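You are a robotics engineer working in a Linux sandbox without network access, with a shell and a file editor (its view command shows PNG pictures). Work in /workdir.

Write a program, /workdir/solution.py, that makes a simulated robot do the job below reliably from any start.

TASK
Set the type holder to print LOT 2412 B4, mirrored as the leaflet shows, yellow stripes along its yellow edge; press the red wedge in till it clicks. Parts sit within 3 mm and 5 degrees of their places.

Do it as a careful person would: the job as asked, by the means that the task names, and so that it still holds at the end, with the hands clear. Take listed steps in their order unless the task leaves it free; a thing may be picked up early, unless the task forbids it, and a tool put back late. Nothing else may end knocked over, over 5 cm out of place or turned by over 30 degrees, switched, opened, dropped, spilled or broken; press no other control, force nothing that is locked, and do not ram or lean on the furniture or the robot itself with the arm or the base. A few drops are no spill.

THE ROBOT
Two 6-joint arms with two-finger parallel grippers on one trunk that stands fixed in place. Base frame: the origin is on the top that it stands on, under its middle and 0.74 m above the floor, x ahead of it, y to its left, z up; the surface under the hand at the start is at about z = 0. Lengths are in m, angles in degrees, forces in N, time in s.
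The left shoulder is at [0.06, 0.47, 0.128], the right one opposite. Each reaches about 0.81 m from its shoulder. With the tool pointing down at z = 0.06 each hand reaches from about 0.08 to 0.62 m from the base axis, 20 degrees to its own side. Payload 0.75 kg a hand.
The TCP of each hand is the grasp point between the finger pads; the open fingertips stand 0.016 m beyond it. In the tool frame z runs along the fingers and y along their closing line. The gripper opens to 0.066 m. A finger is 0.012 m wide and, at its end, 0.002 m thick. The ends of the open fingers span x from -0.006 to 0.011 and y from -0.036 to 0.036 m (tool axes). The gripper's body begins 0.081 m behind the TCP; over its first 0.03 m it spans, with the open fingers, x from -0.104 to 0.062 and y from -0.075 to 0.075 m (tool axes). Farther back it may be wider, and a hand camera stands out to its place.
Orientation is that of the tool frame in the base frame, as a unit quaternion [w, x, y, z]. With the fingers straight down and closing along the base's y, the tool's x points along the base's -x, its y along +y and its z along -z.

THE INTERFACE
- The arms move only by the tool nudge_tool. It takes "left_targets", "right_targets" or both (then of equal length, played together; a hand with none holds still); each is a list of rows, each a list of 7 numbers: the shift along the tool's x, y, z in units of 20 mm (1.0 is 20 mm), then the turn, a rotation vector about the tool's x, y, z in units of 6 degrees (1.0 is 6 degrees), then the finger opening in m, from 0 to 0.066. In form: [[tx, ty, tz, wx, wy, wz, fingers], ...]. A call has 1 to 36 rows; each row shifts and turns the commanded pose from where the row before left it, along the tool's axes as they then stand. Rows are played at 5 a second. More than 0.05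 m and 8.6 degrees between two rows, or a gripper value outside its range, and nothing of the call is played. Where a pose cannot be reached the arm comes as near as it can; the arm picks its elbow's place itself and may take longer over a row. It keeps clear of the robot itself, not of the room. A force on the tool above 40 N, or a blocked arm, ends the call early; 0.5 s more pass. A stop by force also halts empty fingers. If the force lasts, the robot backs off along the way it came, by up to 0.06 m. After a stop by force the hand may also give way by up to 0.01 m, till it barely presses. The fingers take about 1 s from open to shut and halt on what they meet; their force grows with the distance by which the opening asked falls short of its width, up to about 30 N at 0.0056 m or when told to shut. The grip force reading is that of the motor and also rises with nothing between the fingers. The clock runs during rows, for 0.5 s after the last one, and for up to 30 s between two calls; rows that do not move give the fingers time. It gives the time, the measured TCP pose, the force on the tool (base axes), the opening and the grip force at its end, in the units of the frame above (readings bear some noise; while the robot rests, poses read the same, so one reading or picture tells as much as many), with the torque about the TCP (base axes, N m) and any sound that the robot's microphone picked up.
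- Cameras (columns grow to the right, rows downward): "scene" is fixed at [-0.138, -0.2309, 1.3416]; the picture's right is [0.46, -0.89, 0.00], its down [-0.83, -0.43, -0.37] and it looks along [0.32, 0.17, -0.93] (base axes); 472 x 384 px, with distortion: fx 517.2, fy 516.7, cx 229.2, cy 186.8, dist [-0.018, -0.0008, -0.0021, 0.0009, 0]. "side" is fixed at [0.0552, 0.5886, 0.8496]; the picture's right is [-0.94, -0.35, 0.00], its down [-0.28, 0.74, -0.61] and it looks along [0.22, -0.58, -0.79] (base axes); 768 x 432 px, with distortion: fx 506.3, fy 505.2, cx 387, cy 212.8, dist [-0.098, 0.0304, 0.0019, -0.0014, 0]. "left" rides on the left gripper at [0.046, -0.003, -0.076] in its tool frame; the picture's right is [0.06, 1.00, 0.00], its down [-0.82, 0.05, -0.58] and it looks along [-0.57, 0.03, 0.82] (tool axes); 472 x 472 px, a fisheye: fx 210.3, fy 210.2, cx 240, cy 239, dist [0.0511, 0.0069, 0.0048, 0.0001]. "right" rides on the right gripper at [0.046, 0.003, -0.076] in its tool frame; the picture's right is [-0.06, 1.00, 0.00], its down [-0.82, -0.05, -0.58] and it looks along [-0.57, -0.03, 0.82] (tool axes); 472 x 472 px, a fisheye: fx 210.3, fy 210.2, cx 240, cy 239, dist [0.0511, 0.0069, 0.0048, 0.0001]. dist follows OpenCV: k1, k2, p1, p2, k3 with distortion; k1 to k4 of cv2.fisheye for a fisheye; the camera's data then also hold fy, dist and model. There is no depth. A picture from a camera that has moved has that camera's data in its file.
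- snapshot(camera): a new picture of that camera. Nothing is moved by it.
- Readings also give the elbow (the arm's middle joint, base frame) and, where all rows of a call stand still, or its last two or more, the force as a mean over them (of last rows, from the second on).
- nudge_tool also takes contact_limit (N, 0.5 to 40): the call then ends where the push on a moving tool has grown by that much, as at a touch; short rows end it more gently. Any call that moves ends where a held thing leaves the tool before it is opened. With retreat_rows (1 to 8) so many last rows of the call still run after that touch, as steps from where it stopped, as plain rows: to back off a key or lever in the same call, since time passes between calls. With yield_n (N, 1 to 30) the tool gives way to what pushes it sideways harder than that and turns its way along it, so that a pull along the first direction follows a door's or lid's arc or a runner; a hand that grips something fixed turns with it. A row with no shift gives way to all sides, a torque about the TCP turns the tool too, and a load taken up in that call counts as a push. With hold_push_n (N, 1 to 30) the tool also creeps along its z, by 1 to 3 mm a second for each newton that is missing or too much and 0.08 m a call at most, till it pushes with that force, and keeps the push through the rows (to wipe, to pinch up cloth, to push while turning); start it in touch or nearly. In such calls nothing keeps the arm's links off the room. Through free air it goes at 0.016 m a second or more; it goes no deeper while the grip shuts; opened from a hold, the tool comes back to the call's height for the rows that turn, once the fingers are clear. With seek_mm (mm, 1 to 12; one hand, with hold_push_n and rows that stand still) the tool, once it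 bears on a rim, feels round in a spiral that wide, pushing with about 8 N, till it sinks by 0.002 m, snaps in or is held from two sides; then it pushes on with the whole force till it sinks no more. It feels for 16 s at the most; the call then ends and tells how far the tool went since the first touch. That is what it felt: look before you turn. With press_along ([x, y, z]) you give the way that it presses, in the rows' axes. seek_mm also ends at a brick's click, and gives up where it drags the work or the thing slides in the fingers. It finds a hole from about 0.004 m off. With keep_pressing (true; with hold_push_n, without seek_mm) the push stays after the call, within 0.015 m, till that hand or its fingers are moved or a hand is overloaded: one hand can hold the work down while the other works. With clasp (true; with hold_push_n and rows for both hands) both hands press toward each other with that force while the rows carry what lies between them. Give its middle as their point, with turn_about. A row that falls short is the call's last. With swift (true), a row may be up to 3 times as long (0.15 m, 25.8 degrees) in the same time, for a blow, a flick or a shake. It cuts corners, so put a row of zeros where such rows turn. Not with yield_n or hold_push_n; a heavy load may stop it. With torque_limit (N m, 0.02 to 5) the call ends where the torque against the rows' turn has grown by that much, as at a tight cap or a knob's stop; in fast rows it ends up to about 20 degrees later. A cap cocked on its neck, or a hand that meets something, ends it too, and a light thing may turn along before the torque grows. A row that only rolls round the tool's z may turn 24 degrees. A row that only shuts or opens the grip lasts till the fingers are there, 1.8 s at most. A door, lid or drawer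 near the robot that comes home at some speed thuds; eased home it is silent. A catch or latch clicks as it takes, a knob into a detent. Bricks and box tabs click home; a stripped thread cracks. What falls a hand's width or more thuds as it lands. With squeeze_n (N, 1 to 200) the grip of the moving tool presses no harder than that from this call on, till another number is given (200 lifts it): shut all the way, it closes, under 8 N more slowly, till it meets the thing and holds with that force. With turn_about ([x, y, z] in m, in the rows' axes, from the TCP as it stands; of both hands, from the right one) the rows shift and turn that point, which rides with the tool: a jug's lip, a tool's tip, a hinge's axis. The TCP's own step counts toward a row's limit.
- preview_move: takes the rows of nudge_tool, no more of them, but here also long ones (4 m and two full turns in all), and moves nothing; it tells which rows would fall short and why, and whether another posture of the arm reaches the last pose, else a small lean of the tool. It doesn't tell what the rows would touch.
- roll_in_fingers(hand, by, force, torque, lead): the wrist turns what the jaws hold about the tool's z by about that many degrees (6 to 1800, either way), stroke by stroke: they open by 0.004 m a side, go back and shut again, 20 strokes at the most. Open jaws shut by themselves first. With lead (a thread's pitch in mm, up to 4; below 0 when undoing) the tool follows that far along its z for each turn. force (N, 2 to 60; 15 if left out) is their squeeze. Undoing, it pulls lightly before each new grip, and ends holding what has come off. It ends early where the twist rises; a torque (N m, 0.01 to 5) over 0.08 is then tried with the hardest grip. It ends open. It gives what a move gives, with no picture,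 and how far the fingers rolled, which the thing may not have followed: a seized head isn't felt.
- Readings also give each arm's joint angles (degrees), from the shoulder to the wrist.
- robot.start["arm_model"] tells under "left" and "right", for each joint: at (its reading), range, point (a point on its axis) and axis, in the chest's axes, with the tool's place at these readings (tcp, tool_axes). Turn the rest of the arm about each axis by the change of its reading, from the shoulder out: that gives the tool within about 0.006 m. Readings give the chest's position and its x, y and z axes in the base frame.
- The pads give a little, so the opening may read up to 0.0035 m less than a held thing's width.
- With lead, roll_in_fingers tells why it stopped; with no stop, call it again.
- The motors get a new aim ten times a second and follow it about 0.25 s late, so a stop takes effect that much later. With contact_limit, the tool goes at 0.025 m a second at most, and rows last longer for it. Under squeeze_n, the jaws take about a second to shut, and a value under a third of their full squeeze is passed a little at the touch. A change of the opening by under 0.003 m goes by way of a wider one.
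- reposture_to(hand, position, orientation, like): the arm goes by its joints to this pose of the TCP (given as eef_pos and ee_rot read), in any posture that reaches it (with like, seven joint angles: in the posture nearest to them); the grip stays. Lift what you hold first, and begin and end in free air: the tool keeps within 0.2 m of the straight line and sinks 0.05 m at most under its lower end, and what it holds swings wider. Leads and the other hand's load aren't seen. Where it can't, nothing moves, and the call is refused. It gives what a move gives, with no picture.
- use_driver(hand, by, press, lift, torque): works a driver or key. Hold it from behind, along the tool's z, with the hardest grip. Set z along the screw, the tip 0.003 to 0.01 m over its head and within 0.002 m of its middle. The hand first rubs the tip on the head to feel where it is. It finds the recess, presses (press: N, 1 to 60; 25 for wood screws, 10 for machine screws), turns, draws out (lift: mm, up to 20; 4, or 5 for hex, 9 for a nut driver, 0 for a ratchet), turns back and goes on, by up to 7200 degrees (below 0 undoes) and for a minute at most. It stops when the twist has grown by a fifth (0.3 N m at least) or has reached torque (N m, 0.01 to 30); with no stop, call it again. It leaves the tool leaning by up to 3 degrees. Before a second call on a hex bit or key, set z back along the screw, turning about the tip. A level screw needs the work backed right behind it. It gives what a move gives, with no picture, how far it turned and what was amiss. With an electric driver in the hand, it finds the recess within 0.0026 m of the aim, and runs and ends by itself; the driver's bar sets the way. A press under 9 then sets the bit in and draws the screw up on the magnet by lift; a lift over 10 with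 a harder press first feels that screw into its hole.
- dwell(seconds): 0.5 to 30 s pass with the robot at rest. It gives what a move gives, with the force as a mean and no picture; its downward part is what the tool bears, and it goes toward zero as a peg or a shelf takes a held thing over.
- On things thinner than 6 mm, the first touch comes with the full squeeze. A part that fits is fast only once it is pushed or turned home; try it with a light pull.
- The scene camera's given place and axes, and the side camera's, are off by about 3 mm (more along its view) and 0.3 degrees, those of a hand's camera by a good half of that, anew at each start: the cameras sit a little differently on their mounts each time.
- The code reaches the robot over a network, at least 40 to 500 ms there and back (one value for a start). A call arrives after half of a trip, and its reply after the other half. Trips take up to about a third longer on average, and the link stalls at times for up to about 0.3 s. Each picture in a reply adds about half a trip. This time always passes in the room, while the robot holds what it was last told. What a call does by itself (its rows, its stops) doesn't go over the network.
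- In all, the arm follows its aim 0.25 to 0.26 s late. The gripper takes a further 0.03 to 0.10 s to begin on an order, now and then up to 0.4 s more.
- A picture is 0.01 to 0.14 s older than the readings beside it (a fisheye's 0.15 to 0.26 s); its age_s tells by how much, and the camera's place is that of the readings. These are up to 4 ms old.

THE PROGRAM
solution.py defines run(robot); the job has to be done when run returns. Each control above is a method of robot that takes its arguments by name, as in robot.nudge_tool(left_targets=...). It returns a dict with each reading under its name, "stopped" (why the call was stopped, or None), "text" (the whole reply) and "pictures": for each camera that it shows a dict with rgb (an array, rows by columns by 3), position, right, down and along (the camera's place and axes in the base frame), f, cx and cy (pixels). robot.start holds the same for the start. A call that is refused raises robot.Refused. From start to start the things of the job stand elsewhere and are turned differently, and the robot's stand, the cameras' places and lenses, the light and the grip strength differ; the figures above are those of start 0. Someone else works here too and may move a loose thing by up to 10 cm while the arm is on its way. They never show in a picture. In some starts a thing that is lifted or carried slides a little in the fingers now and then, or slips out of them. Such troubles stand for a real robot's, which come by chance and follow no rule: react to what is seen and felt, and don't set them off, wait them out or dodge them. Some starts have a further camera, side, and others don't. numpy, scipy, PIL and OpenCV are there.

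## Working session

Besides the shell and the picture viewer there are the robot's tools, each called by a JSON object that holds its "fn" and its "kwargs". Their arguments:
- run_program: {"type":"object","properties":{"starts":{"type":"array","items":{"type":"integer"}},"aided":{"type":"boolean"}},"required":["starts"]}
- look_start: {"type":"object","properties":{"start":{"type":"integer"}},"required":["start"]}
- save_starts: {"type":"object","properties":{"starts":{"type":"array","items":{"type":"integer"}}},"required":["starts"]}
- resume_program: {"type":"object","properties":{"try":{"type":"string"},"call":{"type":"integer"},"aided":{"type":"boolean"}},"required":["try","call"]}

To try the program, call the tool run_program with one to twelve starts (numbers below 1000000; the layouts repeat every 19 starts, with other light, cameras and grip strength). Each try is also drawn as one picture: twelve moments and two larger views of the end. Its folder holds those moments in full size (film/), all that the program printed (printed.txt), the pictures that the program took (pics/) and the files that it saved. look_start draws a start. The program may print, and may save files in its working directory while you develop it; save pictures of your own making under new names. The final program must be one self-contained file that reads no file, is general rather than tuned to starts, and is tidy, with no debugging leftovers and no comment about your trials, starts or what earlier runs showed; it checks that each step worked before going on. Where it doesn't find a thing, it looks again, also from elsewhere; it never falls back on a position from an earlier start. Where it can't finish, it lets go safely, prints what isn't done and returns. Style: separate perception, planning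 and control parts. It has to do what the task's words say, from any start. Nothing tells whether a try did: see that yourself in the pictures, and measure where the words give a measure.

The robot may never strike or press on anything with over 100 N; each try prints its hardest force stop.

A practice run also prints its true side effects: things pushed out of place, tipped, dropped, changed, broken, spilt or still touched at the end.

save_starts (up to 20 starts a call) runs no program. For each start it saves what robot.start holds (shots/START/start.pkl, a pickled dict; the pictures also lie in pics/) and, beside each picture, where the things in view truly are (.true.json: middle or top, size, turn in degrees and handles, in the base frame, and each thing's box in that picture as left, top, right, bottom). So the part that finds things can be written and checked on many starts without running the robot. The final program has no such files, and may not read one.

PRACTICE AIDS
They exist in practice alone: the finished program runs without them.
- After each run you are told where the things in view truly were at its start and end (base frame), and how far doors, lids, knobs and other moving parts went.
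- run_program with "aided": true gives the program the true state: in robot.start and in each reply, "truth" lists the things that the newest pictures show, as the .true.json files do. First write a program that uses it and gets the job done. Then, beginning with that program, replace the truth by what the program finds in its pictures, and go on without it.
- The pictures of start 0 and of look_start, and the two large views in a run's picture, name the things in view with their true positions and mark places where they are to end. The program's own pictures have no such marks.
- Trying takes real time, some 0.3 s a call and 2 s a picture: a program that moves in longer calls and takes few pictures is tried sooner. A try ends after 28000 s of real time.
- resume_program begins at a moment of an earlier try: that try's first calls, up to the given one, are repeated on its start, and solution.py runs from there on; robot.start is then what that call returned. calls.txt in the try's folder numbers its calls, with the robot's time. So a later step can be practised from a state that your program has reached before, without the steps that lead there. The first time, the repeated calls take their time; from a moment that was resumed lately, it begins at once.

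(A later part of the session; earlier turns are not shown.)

{"fn": "run_program", "kwargs": {"starts": [1055,1056,1057,1058,1059,1060], "aided": false}}

```text
start 1055: the program ran to its end; ended at 836 s after 416 calls; force stops 0; side effects: none; picture: runs/041_start1055/film.png
truly, at the start (base frame, m): type holder middle [0.264, -0.003, 0.011], turned -7.0 degrees; letter l type middle [0.45, 0.098, 0.011], turned 75.0 degrees; letter o type middle [0.172, 0.229, 0.011], turned -113.0 degrees; letter t type middle [0.069, 0.312, 0.011], turned -74.0 degrees; brass space middle [0.527, 0.197, 0.009], turned -35.0 degrees; figure two type middle [0.455, -0.001, 0.011], turned -174.0 degrees; figure four type middle [0.412, -0.377, 0.011], turned 104.0 degrees; figure one type middle [0.37, 0.293, 0.016], turned -19.0 degrees; figure two type middle [0.412, -0.072, 0.011], turned -53.0 degrees; brass space middle [0.195, 0.29, 0.009], turned -16.0 degrees; letter b type middle [0.278, 0.113, 0.011], turned 6.0 degrees; figure four type middle [0.394, 0.103, 0.011], turned -60.0 degrees; lock wedge middle [0.427, -0.17, 0.013], turned -177.0 degrees; figure eight type middle [0.282, 0.215, 0.016], turned -90.0 degrees; figure three type middle [0.281, -0.185, 0.016], turned -90.0 degrees; type case middle [0.312, -0.245, 0.005], turned -90.0 degrees
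truly, at the end (base frame, m): type holder middle [0.264, -0.003, 0.011], turned -7.0 degrees; letter l type middle [0.341, -0.051, 0.025], turned -7.0 degrees; letter o type middle [0.326, -0.049, 0.025], turned -7.0 degrees; letter t type middle [0.31, -0.047, 0.025], turned -7.0 degrees; brass space middle [0.223, -0.036, 0.023], turned -8.0 degrees; figure two type middle [0.236, -0.038, 0.025], turned -8.0 degrees; figure four type middle [0.268, -0.041, 0.025], turned -7.0 degrees; figure one type middle [0.252, -0.04, 0.025], turned -7.0 degrees; figure two type middle [0.284, -0.043, 0.025], turned -7.0 degrees; brass space middle [0.297, -0.045, 0.023], turned 173.0 degrees; letter b type middle [0.211, -0.034, 0.025], turned -8.0 degrees; figure four type middle [0.195, -0.032, 0.025], turned -8.0 degrees; lock wedge middle [0.177, -0.03, 0.027], turned 172.0 degrees; figure five type middle [0.281, -0.265, 0.016], turned -90.0 degrees; type case middle [0.314, 0.275, 0.005], turned -90.0 degrees; figure seven type middle [0.345, 0.255, 0.016], turned -90.0 degrees
Done: the row is set and the wedge has clicked.

start 1056: the program ran to its end; ended at 770 s after 384 calls; force stops 0; side effects: none; picture: runs/041_start1056/film.png
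truly, at the start (base frame, m): type holder middle [0.334, 0.06, 0.011], turned -90.0 degrees; letter l type middle [0.392, -0.077, 0.011], turned 94.0 degrees; letter o type middle [0.234, -0.016, 0.011], turned 36.0 degrees; letter t type middle [0.407, 0.265, 0.011], turned -174.0 degrees; brass space middle [0.125, 0.118, 0.009], turned -105.0 degrees; figure two type middle [0.28, -0.337, 0.011], turned 112.0 degrees; figure four type middle [0.422, -0.161, 0.011], turned -67.0 degrees; figure one type middle [0.272, 0.297, 0.016], turned -23.0 degrees; figure two type middle [0.128, -0.077, 0.011], turned 157.0 degrees; brass space middle [0.252, 0.451, 0.009], turned -155.0 degrees; letter b type middle [0.17, 0.149, 0.011], turned 146.0 degrees; figure four type middle [0.19, 0.022, 0.011], turned 17.0 degrees; lock wedge middle [0.357, -0.386, 0.013], turned 163.0 degrees; figure three type middle [0.281, -0.135, 0.016], turned -90.0 degrees; type case middle [0.312, -0.195, 0.005], turned -90.0 degrees; figure five type middle [0.281, -0.215, 0.016], turned -90.0 degrees
truly, at the end (base frame, m): type holder middle [0.334, 0.06, 0.011], turned -90.0 degrees; letter l type middle [0.297, -0.023, 0.025], turned -90.0 degrees; letter o type middle [0.297, -0.007, 0.025], turned -90.0 degrees; letter t type middle [0.297, 0.009, 0.025], turned -90.0 degrees; brass space middle [0.297, 0.022, 0.023], turned -90.0 degrees; figure two type middle [0.297, 0.083, 0.025], turned -90.0 degrees; figure four type middle [0.297, 0.125, 0.025], turned -90.0 degrees; figure one type middle [0.297, 0.067, 0.025], turned -90.0 degrees; figure two type middle [0.297, 0.035, 0.025], turned -90.0 degrees; brass space middle [0.297, 0.096, 0.023], turned -90.0 degrees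; letter b type middle [0.297, 0.109, 0.025], turned -90.0 degrees; figure four type middle [0.297, 0.051, 0.025], turned -90.0 degrees; lock wedge middle [0.297, 0.143, 0.027], turned -90.0 degrees; type case middle [0.312, 0.315, 0.005], turned -90.0 degrees; figure seven type middle [0.343, 0.295, 0.016], turned -90.0 degrees; figure eight type middle [0.281, 0.255, 0.016], turned -90.0 degrees
Done: the row is set and the wedge has clicked.

start 1057: the program ran to its end; ended at 828 s after 514 calls; force stops 0; side effects: none; picture: runs/041_start1057/film.png
truly, at the start (base frame, m): type holder middle [0.342, 0.068, 0.011], turned -57.0 degrees; letter l type middle [0.183, -0.319, 0.011], turned -68.0 degrees; letter o type middle [0.485, 0.32, 0.011], turned 55.0 degrees; letter t type middle [0.451, 0.252, 0.011], turned -8.0 degrees; brass space middle [0.122, 0.155, 0.009], turned -146.0 degrees; figure two type middle [0.206, -0.098, 0.011], turned 10.0 degrees; figure four type middle [0.188, 0.024, 0.011], turned -29.0 degrees; figure one type middle [0.213, 0.487, 0.011], turned -178.0 degrees; figure two type middle [0.437, -0.218, 0.011], turned 85.0 degrees; brass space middle [0.225, 0.333, 0.009], turned -170.0 degrees; letter b type middle [0.133, 0.269, 0.011], turned -127.0 degrees; figure four type middle [0.474, -0.172, 0.011], turned 94.0 degrees; lock wedge middle [0.103, -0.109, 0.013], turned -4.0 degrees; figure three type middle [0.281, -0.135, 0.016], turned -90.0 degrees; figure seven type middle [0.343, 0.295, 0.016], turned -90.0 degrees; type case middle [0.312, 0.315, 0.005], turned -90.0 degrees
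truly, at the end (base frame, m): type holder middle [0.398, 0.047, 0.011], turned -59.0 degrees; letter l type middle [0.409, -0.043, 0.025], turned -59.0 degrees; letter o type middle [0.401, -0.03, 0.025], turned -59.0 degrees; letter t type middle [0.392, -0.016, 0.025], turned -59.0 degrees; brass space middle [0.385, -0.005, 0.023], turned 121.0 degrees; figure two type middle [0.379, 0.006, 0.025], turned -59.0 degrees; figure four type middle [0.371, 0.02, 0.025], turned -59.0 degrees; figure one type middle [0.362, 0.034, 0.025], turned -59.0 degrees; figure two type middle [0.354, 0.047, 0.025], turned -59.0 degrees; brass space middle [0.347, 0.058, 0.023], turned -59.0 degrees; letter b type middle [0.341, 0.07, 0.025], turned -59.0 degrees; figure four type middle [0.333, 0.083, 0.025], turned -59.0 degrees; lock wedge middle [0.323, 0.098, 0.027], turned -59.0 degrees; type case middle [0.312, 0.315, 0.005], turned -90.0 degrees; figure seven type middle [0.343, 0.295, 0.016], turned -90.0 degrees; figure eight type middle [0.281, 0.255, 0.016], turned -90.0 degrees
Done: the row is set and the wedge has clicked.

start 1058: the program ran to its end; ended at 1080 s after 711 calls; force stops 0; side effects: none; picture: runs/041_start1058/film.png
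truly, at the start (base frame, m): type holder middle [0.188, -0.054, 0.011], turned 173.0 degrees; letter l type middle [0.445, -0.231, 0.008], turned -174.0 degrees; letter o type middle [0.192, 0.084, 0.011], turned 173.0 degrees; letter t type middle [0.19, 0.13, 0.011], turned -116.0 degrees; brass space middle [0.434, -0.13, 0.009], turned 7.0 degrees; figure two type middle [0.23, -0.519, 0.011], turned 102.0 degrees; figure four type middle [0.376, -0.157, 0.011], turned 155.0 degrees; figure one type middle [0.314, 0.329, 0.011], turned 110.0 degrees; figure two type middle [0.379, -0.377, 0.016], turned -130.0 degrees; brass space middle [0.196, 0.211, 0.009], turned 174.0 degrees; letter b type middle [0.433, 0.143, 0.011], turned 107.0 degrees; figure four type middle [0.36, -0.09, 0.011], turned 153.0 degrees; lock wedge middle [0.187, -0.309, 0.013], turned -50.0 degrees; figure three type middle [0.313, -0.239, 0.016], turned -90.0 degrees; leaflet middle [0.569, -0.15, 0.133], turned -89.0 degrees; type case middle [0.344, -0.299, 0.005], turned -90.0 degrees
truly, at the end (base frame, m): type holder middle [0.188, -0.055, 0.011], turned 173.0 degrees; letter l type middle [0.11, -0.008, 0.025], turned 173.0 degrees; letter o type middle [0.126, -0.01, 0.025], turned 173.0 degrees; letter t type middle [0.142, -0.011, 0.025], turned 173.0 degrees; brass space middle [0.155, -0.013, 0.023], turned 173.0 degrees; figure two type middle [0.168, -0.014, 0.025], turned 173.0 degrees; figure four type middle [0.257, -0.025, 0.025], turned 173.0 degrees; figure one type middle [0.2, -0.018, 0.025], turned 173.0 degrees; figure two type middle [0.216, -0.02, 0.025], turned 173.0 degrees; brass space middle [0.229, -0.021, 0.023], turned 173.0 degrees; letter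 b type middle [0.242, -0.023, 0.025], turned 173.0 degrees; figure four type middle [0.184, -0.016, 0.025], turned 173.0 degrees; lock wedge middle [0.275, -0.027, 0.027], turned -6.0 degrees; figure five type middle [0.313, -0.319, 0.016], turned -90.0 degrees; type case middle [0.344, -0.299, 0.005], turned -90.0 degrees; figure three type middle [0.313, -0.239, 0.016], turned -90.0 degrees
Trying again: the piece has left the fingers
Done: the row is set and the wedge has clicked.

start 1059: the program ran to its end; ended at 1021 s after 534 calls; force stops 0; side effects: none; picture: runs/041_start1059/film.png
truly, at the start (base frame, m): type holder middle [0.334, 0.01, 0.011], turned -90.0 degrees; letter l type middle [0.184, -0.052, 0.011], turned -22.0 degrees; letter o type middle [0.418, 0.162, 0.008], turned -155.0 degrees; letter t type middle [0.088, 0.141, 0.011], turned 4.0 degrees; brass space middle [0.231, 0.062, 0.009], turned -142.0 degrees; figure two type middle [0.422, -0.172, 0.011], turned -65.0 degrees; figure four type middle [0.16, -0.347, 0.011], turned 92.0 degrees; figure one type middle [0.095, 0.068, 0.011], turned 84.0 degrees; figure two type middle [0.201, -0.124, 0.011], turned -2.0 degrees; brass space middle [0.17, 0.02, 0.009], turned -119.0 degrees; letter b type middle [0.241, 0.422, 0.011], turned 91.0 degrees; figure four type middle [0.357, -0.19, 0.016], turned -54.0 degrees; lock wedge middle [0.432, -0.032, 0.013], turned -177.0 degrees; figure three type middle [0.281, -0.185, 0.016], turned -90.0 degrees; figure five type middle [0.281, -0.265, 0.016], turned -90.0 degrees; figure eight type middle [0.281, 0.205, 0.016], turned -90.0 degrees
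truly, at the end (base frame, m): type holder middle [0.334, 0.01, 0.011], turned -90.0 degrees; letter l type middle [0.297, -0.073, 0.025], turned -90.0 degrees; letter o type middle [0.297, -0.057, 0.025], turned -90.0 degrees; letter t type middle [0.297, -0.041, 0.025], turned -90.0 degrees; brass space middle [0.297, -0.028, 0.023], turned 90.0 degrees; figure two type middle [0.297, 0.033, 0.025], turned -90.0 degrees; figure four type middle [0.296, 0.075, 0.025], turned -90.0 degrees; figure one type middle [0.297, 0.017, 0.025], turned -90.0 degrees; figure two type middle [0.297, -0.015, 0.025], turned -90.0 degrees; brass space middle [0.297, 0.046, 0.023], turned 90.0 degrees; letter b type middle [0.296, 0.059, 0.025], turned -90.0 degrees; figure four type middle [0.297, 0.001, 0.025], turned -90.0 degrees; lock wedge middle [0.297, 0.092, 0.027], turned -90.0 degrees; figure five type middle [0.281, -0.265, 0.016], turned -90.0 degrees; type case middle [0.312, 0.265, 0.005], turned -90.0 degrees; figure seven type middle [0.343, 0.245, 0.016], turned -90.0 degrees
Done: the row is set and the wedge has clicked.

start 1060: the program ran to its end; ended at 747 s after 426 calls; force stops 0; side effects: none; picture: runs/041_start1060/film.png
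truly, at the start (base frame, m): type holder middle [0.335, -0.09, 0.011], turned -90.0 degrees; letter l type middle [0.202, -0.106, 0.011], turned 14.0 degrees; letter o type middle [0.367, 0.102, 0.016], turned 26.0 degrees; letter t type middle [0.124, 0.305, 0.011], turned 113.0 degrees; brass space middle [0.325, 0.313, 0.009], turned 128.0 degrees; figure two type middle [0.46, -0.231, 0.011], turned 104.0 degrees; figure four type middle [0.499, -0.42, 0.011], turned 128.0 degrees; figure one type middle [0.237, -0.004, 0.011], turned -150.0 degrees; figure two type middle [0.431, -0.127, 0.011], turned -62.0 degrees; brass space middle [0.512, 0.165, 0.009], turned 109.0 degrees; letter b type middle [0.435, 0.141, 0.011], turned -169.0 degrees; figure four type middle [0.436, -0.024, 0.011], turned -73.0 degrees; lock wedge middle [0.197, -0.426, 0.013], turned -153.0 degrees; figure eight type middle [0.281, 0.105, 0.016], turned -90.0 degrees; figure seven type middle [0.343, 0.145, 0.016], turned -90.0 degrees; type case middle [0.312, 0.165, 0.005], turned -90.0 degrees
truly, at the end (base frame, m): type holder middle [0.335, -0.09, 0.011], turned -90.0 degrees; letter l type middle [0.297, -0.173, 0.025], turned -90.0 degrees; letter o type middle [0.297, -0.157, 0.025], turned -90.0 degrees; letter t type middle [0.297, -0.141, 0.025], turned -90.0 degrees; brass space middle [0.297, -0.128, 0.023], turned -90.0 degrees; figure two type middle [0.297, -0.067, 0.025], turned -90.0 degrees; figure four type middle [0.297, -0.024, 0.025], turned -90.0 degrees; figure one type middle [0.297, -0.083, 0.025], turned -90.0 degrees; figure two type middle [0.297, -0.115, 0.025], turned -90.0 degrees; brass space middle [0.297, -0.054, 0.023], turned 90.0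 degrees; letter b type middle [0.297, -0.04, 0.025], turned -90.0 degrees; figure four type middle [0.297, -0.099, 0.025], turned -90.0 degrees; lock wedge middle [0.297, -0.007, 0.027], turned 90.0 degrees; figure five type middle [0.281, -0.365, 0.016], turned -90.0 degrees; type case middle [0.312, -0.345, 0.005], turned -90.0 degrees; figure three type middle [0.281, -0.285, 0.016], turned -90.0 degrees
Trying again: the fingers do not get round the piece
Trying again: the fingers do not get round the piece
Done: the row is set and the wedge has clicked.
```

{"fn": "run_program", "kwargs": {"starts": [1061,1062,1063,1064], "aided": false}}

```text
start 1061: the program ran to its end; ended at 742 s after 385 calls; force stops 0; side effects: none; picture: runs/042_start1061/film.png
truly, at the start (base frame, m): type holder middle [0.165, -0.017, 0.011], turned 92.0 degrees; letter l type middle [0.393, 0.121, 0.011], turned -99.0 degrees; letter o type middle [0.197, 0.134, 0.011], turned -72.0 degrees; letter t type middle [0.431, 0.274, 0.011], turned -32.0 degrees; brass space middle [0.344, 0.06, 0.009], turned 150.0 degrees; figure two type middle [0.343, -0.031, 0.011], turned -115.0 degrees; figure four type middle [0.427, -0.226, 0.011], turned 117.0 degrees; figure one type middle [0.169, 0.285, 0.011], turned -141.0 degrees; figure two type middle [0.439, -0.312, 0.011], turned 30.0 degrees; brass space middle [0.109, 0.129, 0.009], turned 102.0 degrees; letter b type middle [0.384, 0.013, 0.011], turned 64.0 degrees; figure four type middle [0.304, -0.099, 0.011], turned 145.0 degrees; lock wedge middle [0.17, -0.173, 0.013], turned -134.0 degrees; figure three type middle [0.281, -0.185, 0.016], turned -90.0 degrees; type case middle [0.312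, -0.245, 0.005], turned -90.0 degrees; figure five type middle [0.281, -0.265, 0.016], turned -90.0 degrees
truly, at the end (base frame, m): type holder middle [0.165, -0.017, 0.011], turned 92.0 degrees; letter l type middle [0.199, 0.067, 0.025], turned 92.0 degrees; letter o type middle [0.2, 0.051, 0.025], turned 92.0 degrees; letter t type middle [0.2, 0.035, 0.025], turned 92.0 degrees; brass space middle [0.201, 0.022, 0.023], turned 92.0 degrees; figure two type middle [0.201, 0.009, 0.025], turned 92.0 degrees; figure four type middle [0.205, -0.081, 0.025], turned 92.0 degrees; figure one type middle [0.202, -0.023, 0.025], turned 92.0 degrees; figure two type middle [0.203, -0.039, 0.025], turned 92.0 degrees; brass space middle [0.203, -0.052, 0.023], turned 92.0 degrees; letter b type middle [0.204, -0.065, 0.025], turned 92.0 degrees; figure four type middle [0.202, -0.007, 0.025], turned 92.0 degrees; lock wedge middle [0.205, -0.098, 0.027], turned -88.0 degrees; figure five type middle [0.281, -0.265, 0.016], turned -90.0 degrees; type case middle [0.312, 0.265, 0.005], turned -90.0 degrees; figure seven type middle [0.343, 0.245, 0.016], turned -90.0 degrees
Done: the row is set and the wedge has clicked.

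start 1062: the program ran to its end; ended at 766 s after 466 calls; force stops 0; side effects: none; picture: runs/042_start1062/film.png
truly, at the start (base frame, m): type holder middle [0.226, 0.002, 0.011], turned -87.0 degrees; letter l type middle [0.329, -0.092, 0.011], turned 54.0 degrees; letter o type middle [0.26, 0.423, 0.011], turned -119.0 degrees; letter t type middle [0.032, 0.126, 0.011], turned 77.0 degrees; brass space middle [0.347, 0.169, 0.009], turned -169.0 degrees; figure two type middle [0.26, -0.258, 0.016], turned 31.0 degrees; figure four type middle [0.329, 0.048, 0.011], turned -14.0 degrees; figure one type middle [0.363, 0.096, 0.011], turned 6.0 degrees; figure two type middle [0.092, -0.343, 0.011], turned -176.0 degrees; brass space middle [0.099, -0.02, 0.009], turned 107.0 degrees; letter b type middle [0.065, 0.181, 0.011], turned 148.0 degrees; figure four type middle [0.425, -0.308, 0.011], turned -140.0 degrees; lock wedge middle [0.347, -0.199, 0.013], turned -45.0 degrees; leaflet middle [0.5, 0.026, 0.133], turned -88.0 degrees; figure seven type middle [0.243, 0.245, 0.016], turned -90.0 degrees; figure three type middle [0.181, -0.185, 0.016], turned -90.0 degrees
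truly, at the end (base frame, m): type holder middle [0.226, 0.002, 0.011], turned -87.0 degrees; letter l type middle [0.194, -0.083, 0.025], turned -87.0 degrees; letter o type middle [0.193, -0.067, 0.025], turned -87.0 degrees; letter t type middle [0.192, -0.051, 0.025], turned -87.0 degrees; brass space middle [0.187, 0.036, 0.023], turned 93.0 degrees; figure two type middle [0.19, -0.025, 0.025], turned -87.0 degrees; figure four type middle [0.186, 0.065, 0.025], turned -87.0 degrees; figure one type middle [0.189, 0.007, 0.025], turned -87.0 degrees; figure two type middle [0.188, 0.023, 0.025], turned -87.0 degrees; brass space middle [0.191, -0.038, 0.023], turned -87.0 degrees; letter b type middle [0.187, 0.049, 0.025], turned -87.0 degrees; figure four type middle [0.19, -0.009, 0.025], turned -87.0 degrees; lock wedge middle [0.185, 0.082, 0.027], turned 93.0 degrees; desk calendar middle [0.547, -0.43, 0.065], turned -105.0 degrees; pen pot middle [0.557, 0.43, 0.049], turned -90.0 degrees; figure seven type middle [0.243, 0.245, 0.016], turned -90.0 degrees
Done: the row is set and the wedge has clicked.

start 1063: the program ran to its end; ended at 832 s after 408 calls; force stops 0; side effects: none; picture: runs/042_start1063/film.png
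truly, at the start (base frame, m): type holder middle [0.311, 0.022, 0.011], turned -95.0 degrees; letter l type middle [0.113, -0.076, 0.011], turned 97.0 degrees; letter o type middle [0.163, 0.192, 0.011], turned 116.0 degrees; letter t type middle [0.498, 0.286, 0.011], turned 100.0 degrees; brass space middle [0.211, -0.003, 0.009], turned 12.0 degrees; figure two type middle [0.145, 0.03, 0.011], turned 90.0 degrees; figure four type middle [0.41, -0.365, 0.011], turned -170.0 degrees; figure one type middle [0.488, 0.236, 0.011], turned 152.0 degrees; figure two type middle [0.112, -0.311, 0.011], turned 79.0 degrees; brass space middle [0.088, 0.117, 0.009], turned 60.0 degrees; letter b type middle [0.082, 0.354, 0.011], turned 69.0 degrees; figure four type middle [0.28, -0.115, 0.011], turned -105.0 degrees; lock wedge middle [0.084, -0.136, 0.013], turned 126.0 degrees; figure three type middle [0.231, -0.185, 0.016], turned -90.0 degrees; figure seven type middle [0.289, 0.232, 0.016], turned -89.0 degrees; figure eight type middle [0.228, 0.19, 0.016], turned -89.0 degrees
truly, at the end (base frame, m): type holder middle [0.311, 0.022, 0.011], turned -95.0 degrees; letter l type middle [0.266, -0.058, 0.025], turned -95.0 degrees; letter o type middle [0.268, -0.042, 0.025], turned -95.0 degrees; letter t type middle [0.269, -0.026, 0.025], turned -95.0 degrees; brass space middle [0.27, -0.013, 0.023], turned -95.0 degrees; figure two type middle [0.271, 0.0, 0.025], turned -95.0 degrees; figure four type middle [0.279, 0.09, 0.025], turned -95.0 degrees; figure one type middle [0.274, 0.032, 0.025], turned -95.0 degrees; figure two type middle [0.275, 0.048, 0.025], turned -95.0 degrees; brass space middle [0.276, 0.061, 0.023], turned 85.0 degrees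; letter b type middle [0.277, 0.074, 0.025], turned -95.0 degrees; figure four type middle [0.273, 0.016, 0.025], turned -95.0 degrees; lock wedge middle [0.28, 0.107, 0.027], turned 85.0 degrees; figure five type middle [0.231, -0.265, 0.016], turned -90.0 degrees; type case middle [0.257, 0.251, 0.005], turned -89.0 degrees; figure seven type middle [0.289, 0.232, 0.016], turned -89.0 degrees
Trying again: the left arm did not get there (out of reach)
Done: the row is set and the wedge has clicked.

start 1064: the program ran to its end; ended at 754 s after 377 calls; force stops 0; side effects: none; picture: runs/042_start1064/film.png
truly, at the start (base frame, m): type holder middle [0.285, -0.04, 0.011], turned -90.0 degrees; letter l type middle [0.034, -0.108, 0.011], turned 39.0 degrees; letter o type middle [0.032, 0.159, 0.011], turned 46.0 degrees; letter t type middle [0.492, 0.275, 0.011], turned -134.0 degrees; brass space middle [0.107, 0.14, 0.009], turned 82.0 degrees; figure two type middle [0.336, -0.19, 0.011], turned -111.0 degrees; figure four type middle [0.182, -0.097, 0.011], turned 58.0 degrees; figure one type middle [0.426, 0.372, 0.011], turned -110.0 degrees; figure two type middle [0.162, 0.0, 0.011], turned 155.0 degrees; brass space middle [0.444, 0.221, 0.009], turned 109.0 degrees; letter b type middle [0.143, 0.08, 0.011], turned -50.0 degrees; figure four type middle [0.378, 0.021, 0.011], turned 142.0 degrees; lock wedge middle [0.3, -0.325, 0.018], turned -104.0 degrees; leaflet middle [0.537, -0.055, 0.133], turned -81.0 degrees; figure eight type middle [0.231, 0.155, 0.016], turned -90.0 degrees; figure seven type middle [0.293, 0.195, 0.016], turned -90.0 degrees
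truly, at the end (base frame, m): type holder middle [0.285, -0.04, 0.011], turned -90.0 degrees; letter l type middle [0.247, -0.123, 0.025], turned -90.0 degrees; letter o type middle [0.247, -0.107, 0.025], turned -90.0 degrees; letter t type middle [0.247, -0.091, 0.025], turned -90.0 degrees; brass space middle [0.247, -0.004, 0.023], turned -90.0 degrees; figure two type middle [0.247, -0.065, 0.025], turned -90.0 degrees; figure four type middle [0.247, -0.049, 0.025], turned -90.0 degrees; figure one type middle [0.247, -0.033, 0.025], turned -90.0 degrees; figure two type middle [0.247, -0.017, 0.025], turned -90.0 degrees; brass space middle [0.247, -0.078, 0.023], turned 90.0 degrees; letter b type middle [0.247, 0.009, 0.025], turned -90.0 degrees; figure four type middle [0.247, 0.026, 0.025], turned -90.0 degrees; lock wedge middle [0.247, 0.043, 0.027], turned 90.0 degrees; figure five type middle [0.223, -0.357, 0.016], turned -85.0 degrees; type case middle [0.253, -0.334, 0.005], turned -85.0 degrees; figure three type middle [0.217, -0.277, 0.016], turned -85.0 degrees
Done: the row is set and the wedge has clicked.
```

```bash
cd /workdir && cmp solution.py exp/final_041.py && echo "solution.py = tested version"; grep -nE "open\(|pickle|truth|/workdir|TODO|debug" solution.py; grep -nE "^(import|from) " solution.py; grep -n "print(" solution.py
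```

```text
solution.py = tested version
10:import copy
11:import itertools
12:import math
13:import re
14:from dataclasses import dataclass, field, replace
16:import cv2
17:import numpy as np
18:from scipy.spatial.transform import Rotation
2407:                print(f"Setting '{label}' anew")
2452:                print("Trying again:", setback)
2468:                print("While withdrawing:", trouble)
2481:        print("Stopped:", reason)
2483:    print("Not done: " + ", ".join(job.undone()) if job.undone() else "Done: the row is set and the wedge has clicked.")
```

View /workdir/runs/041_start1057/film.png

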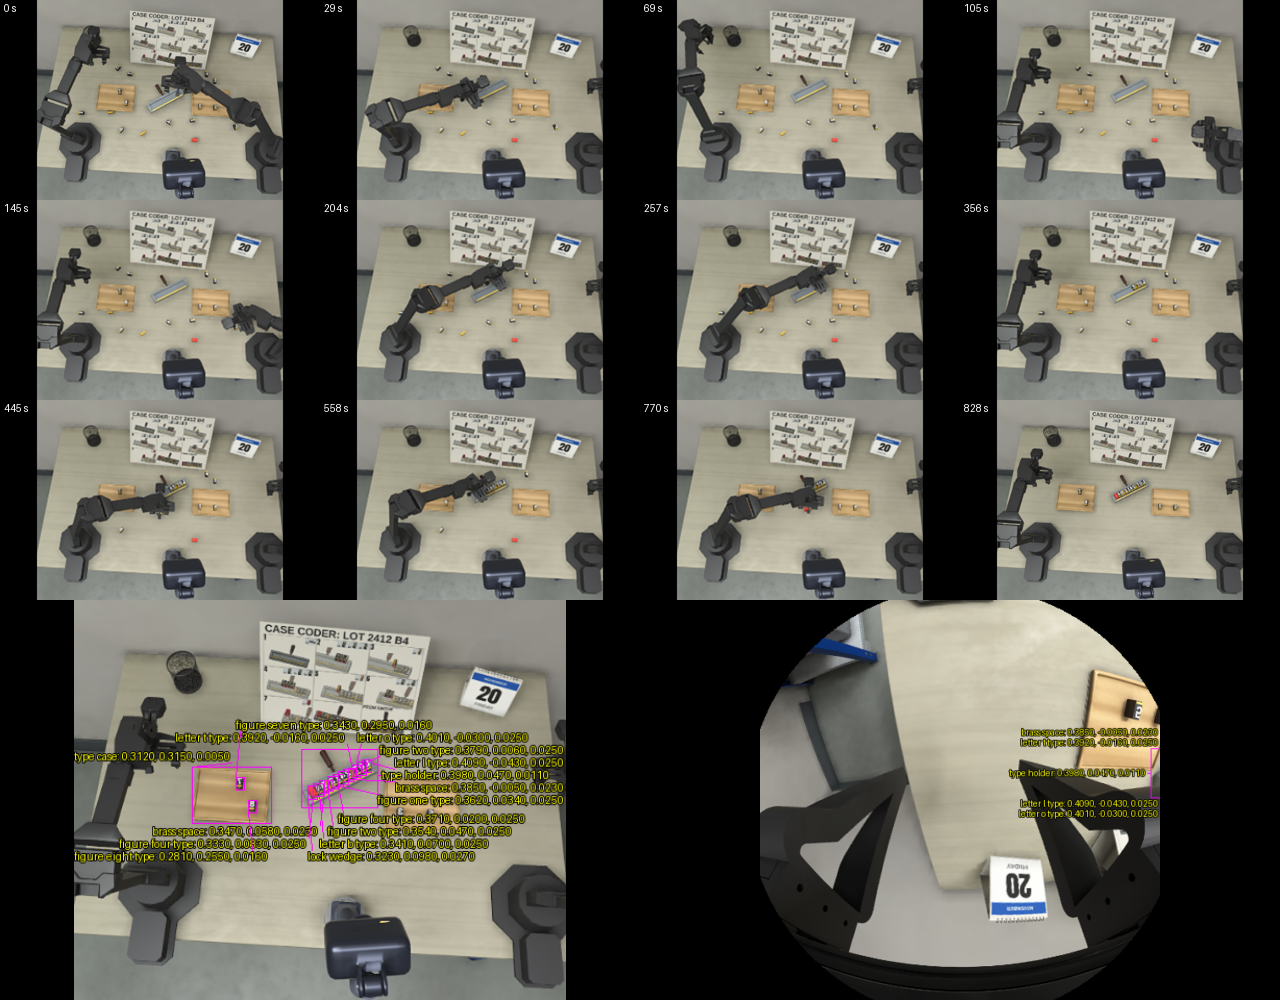

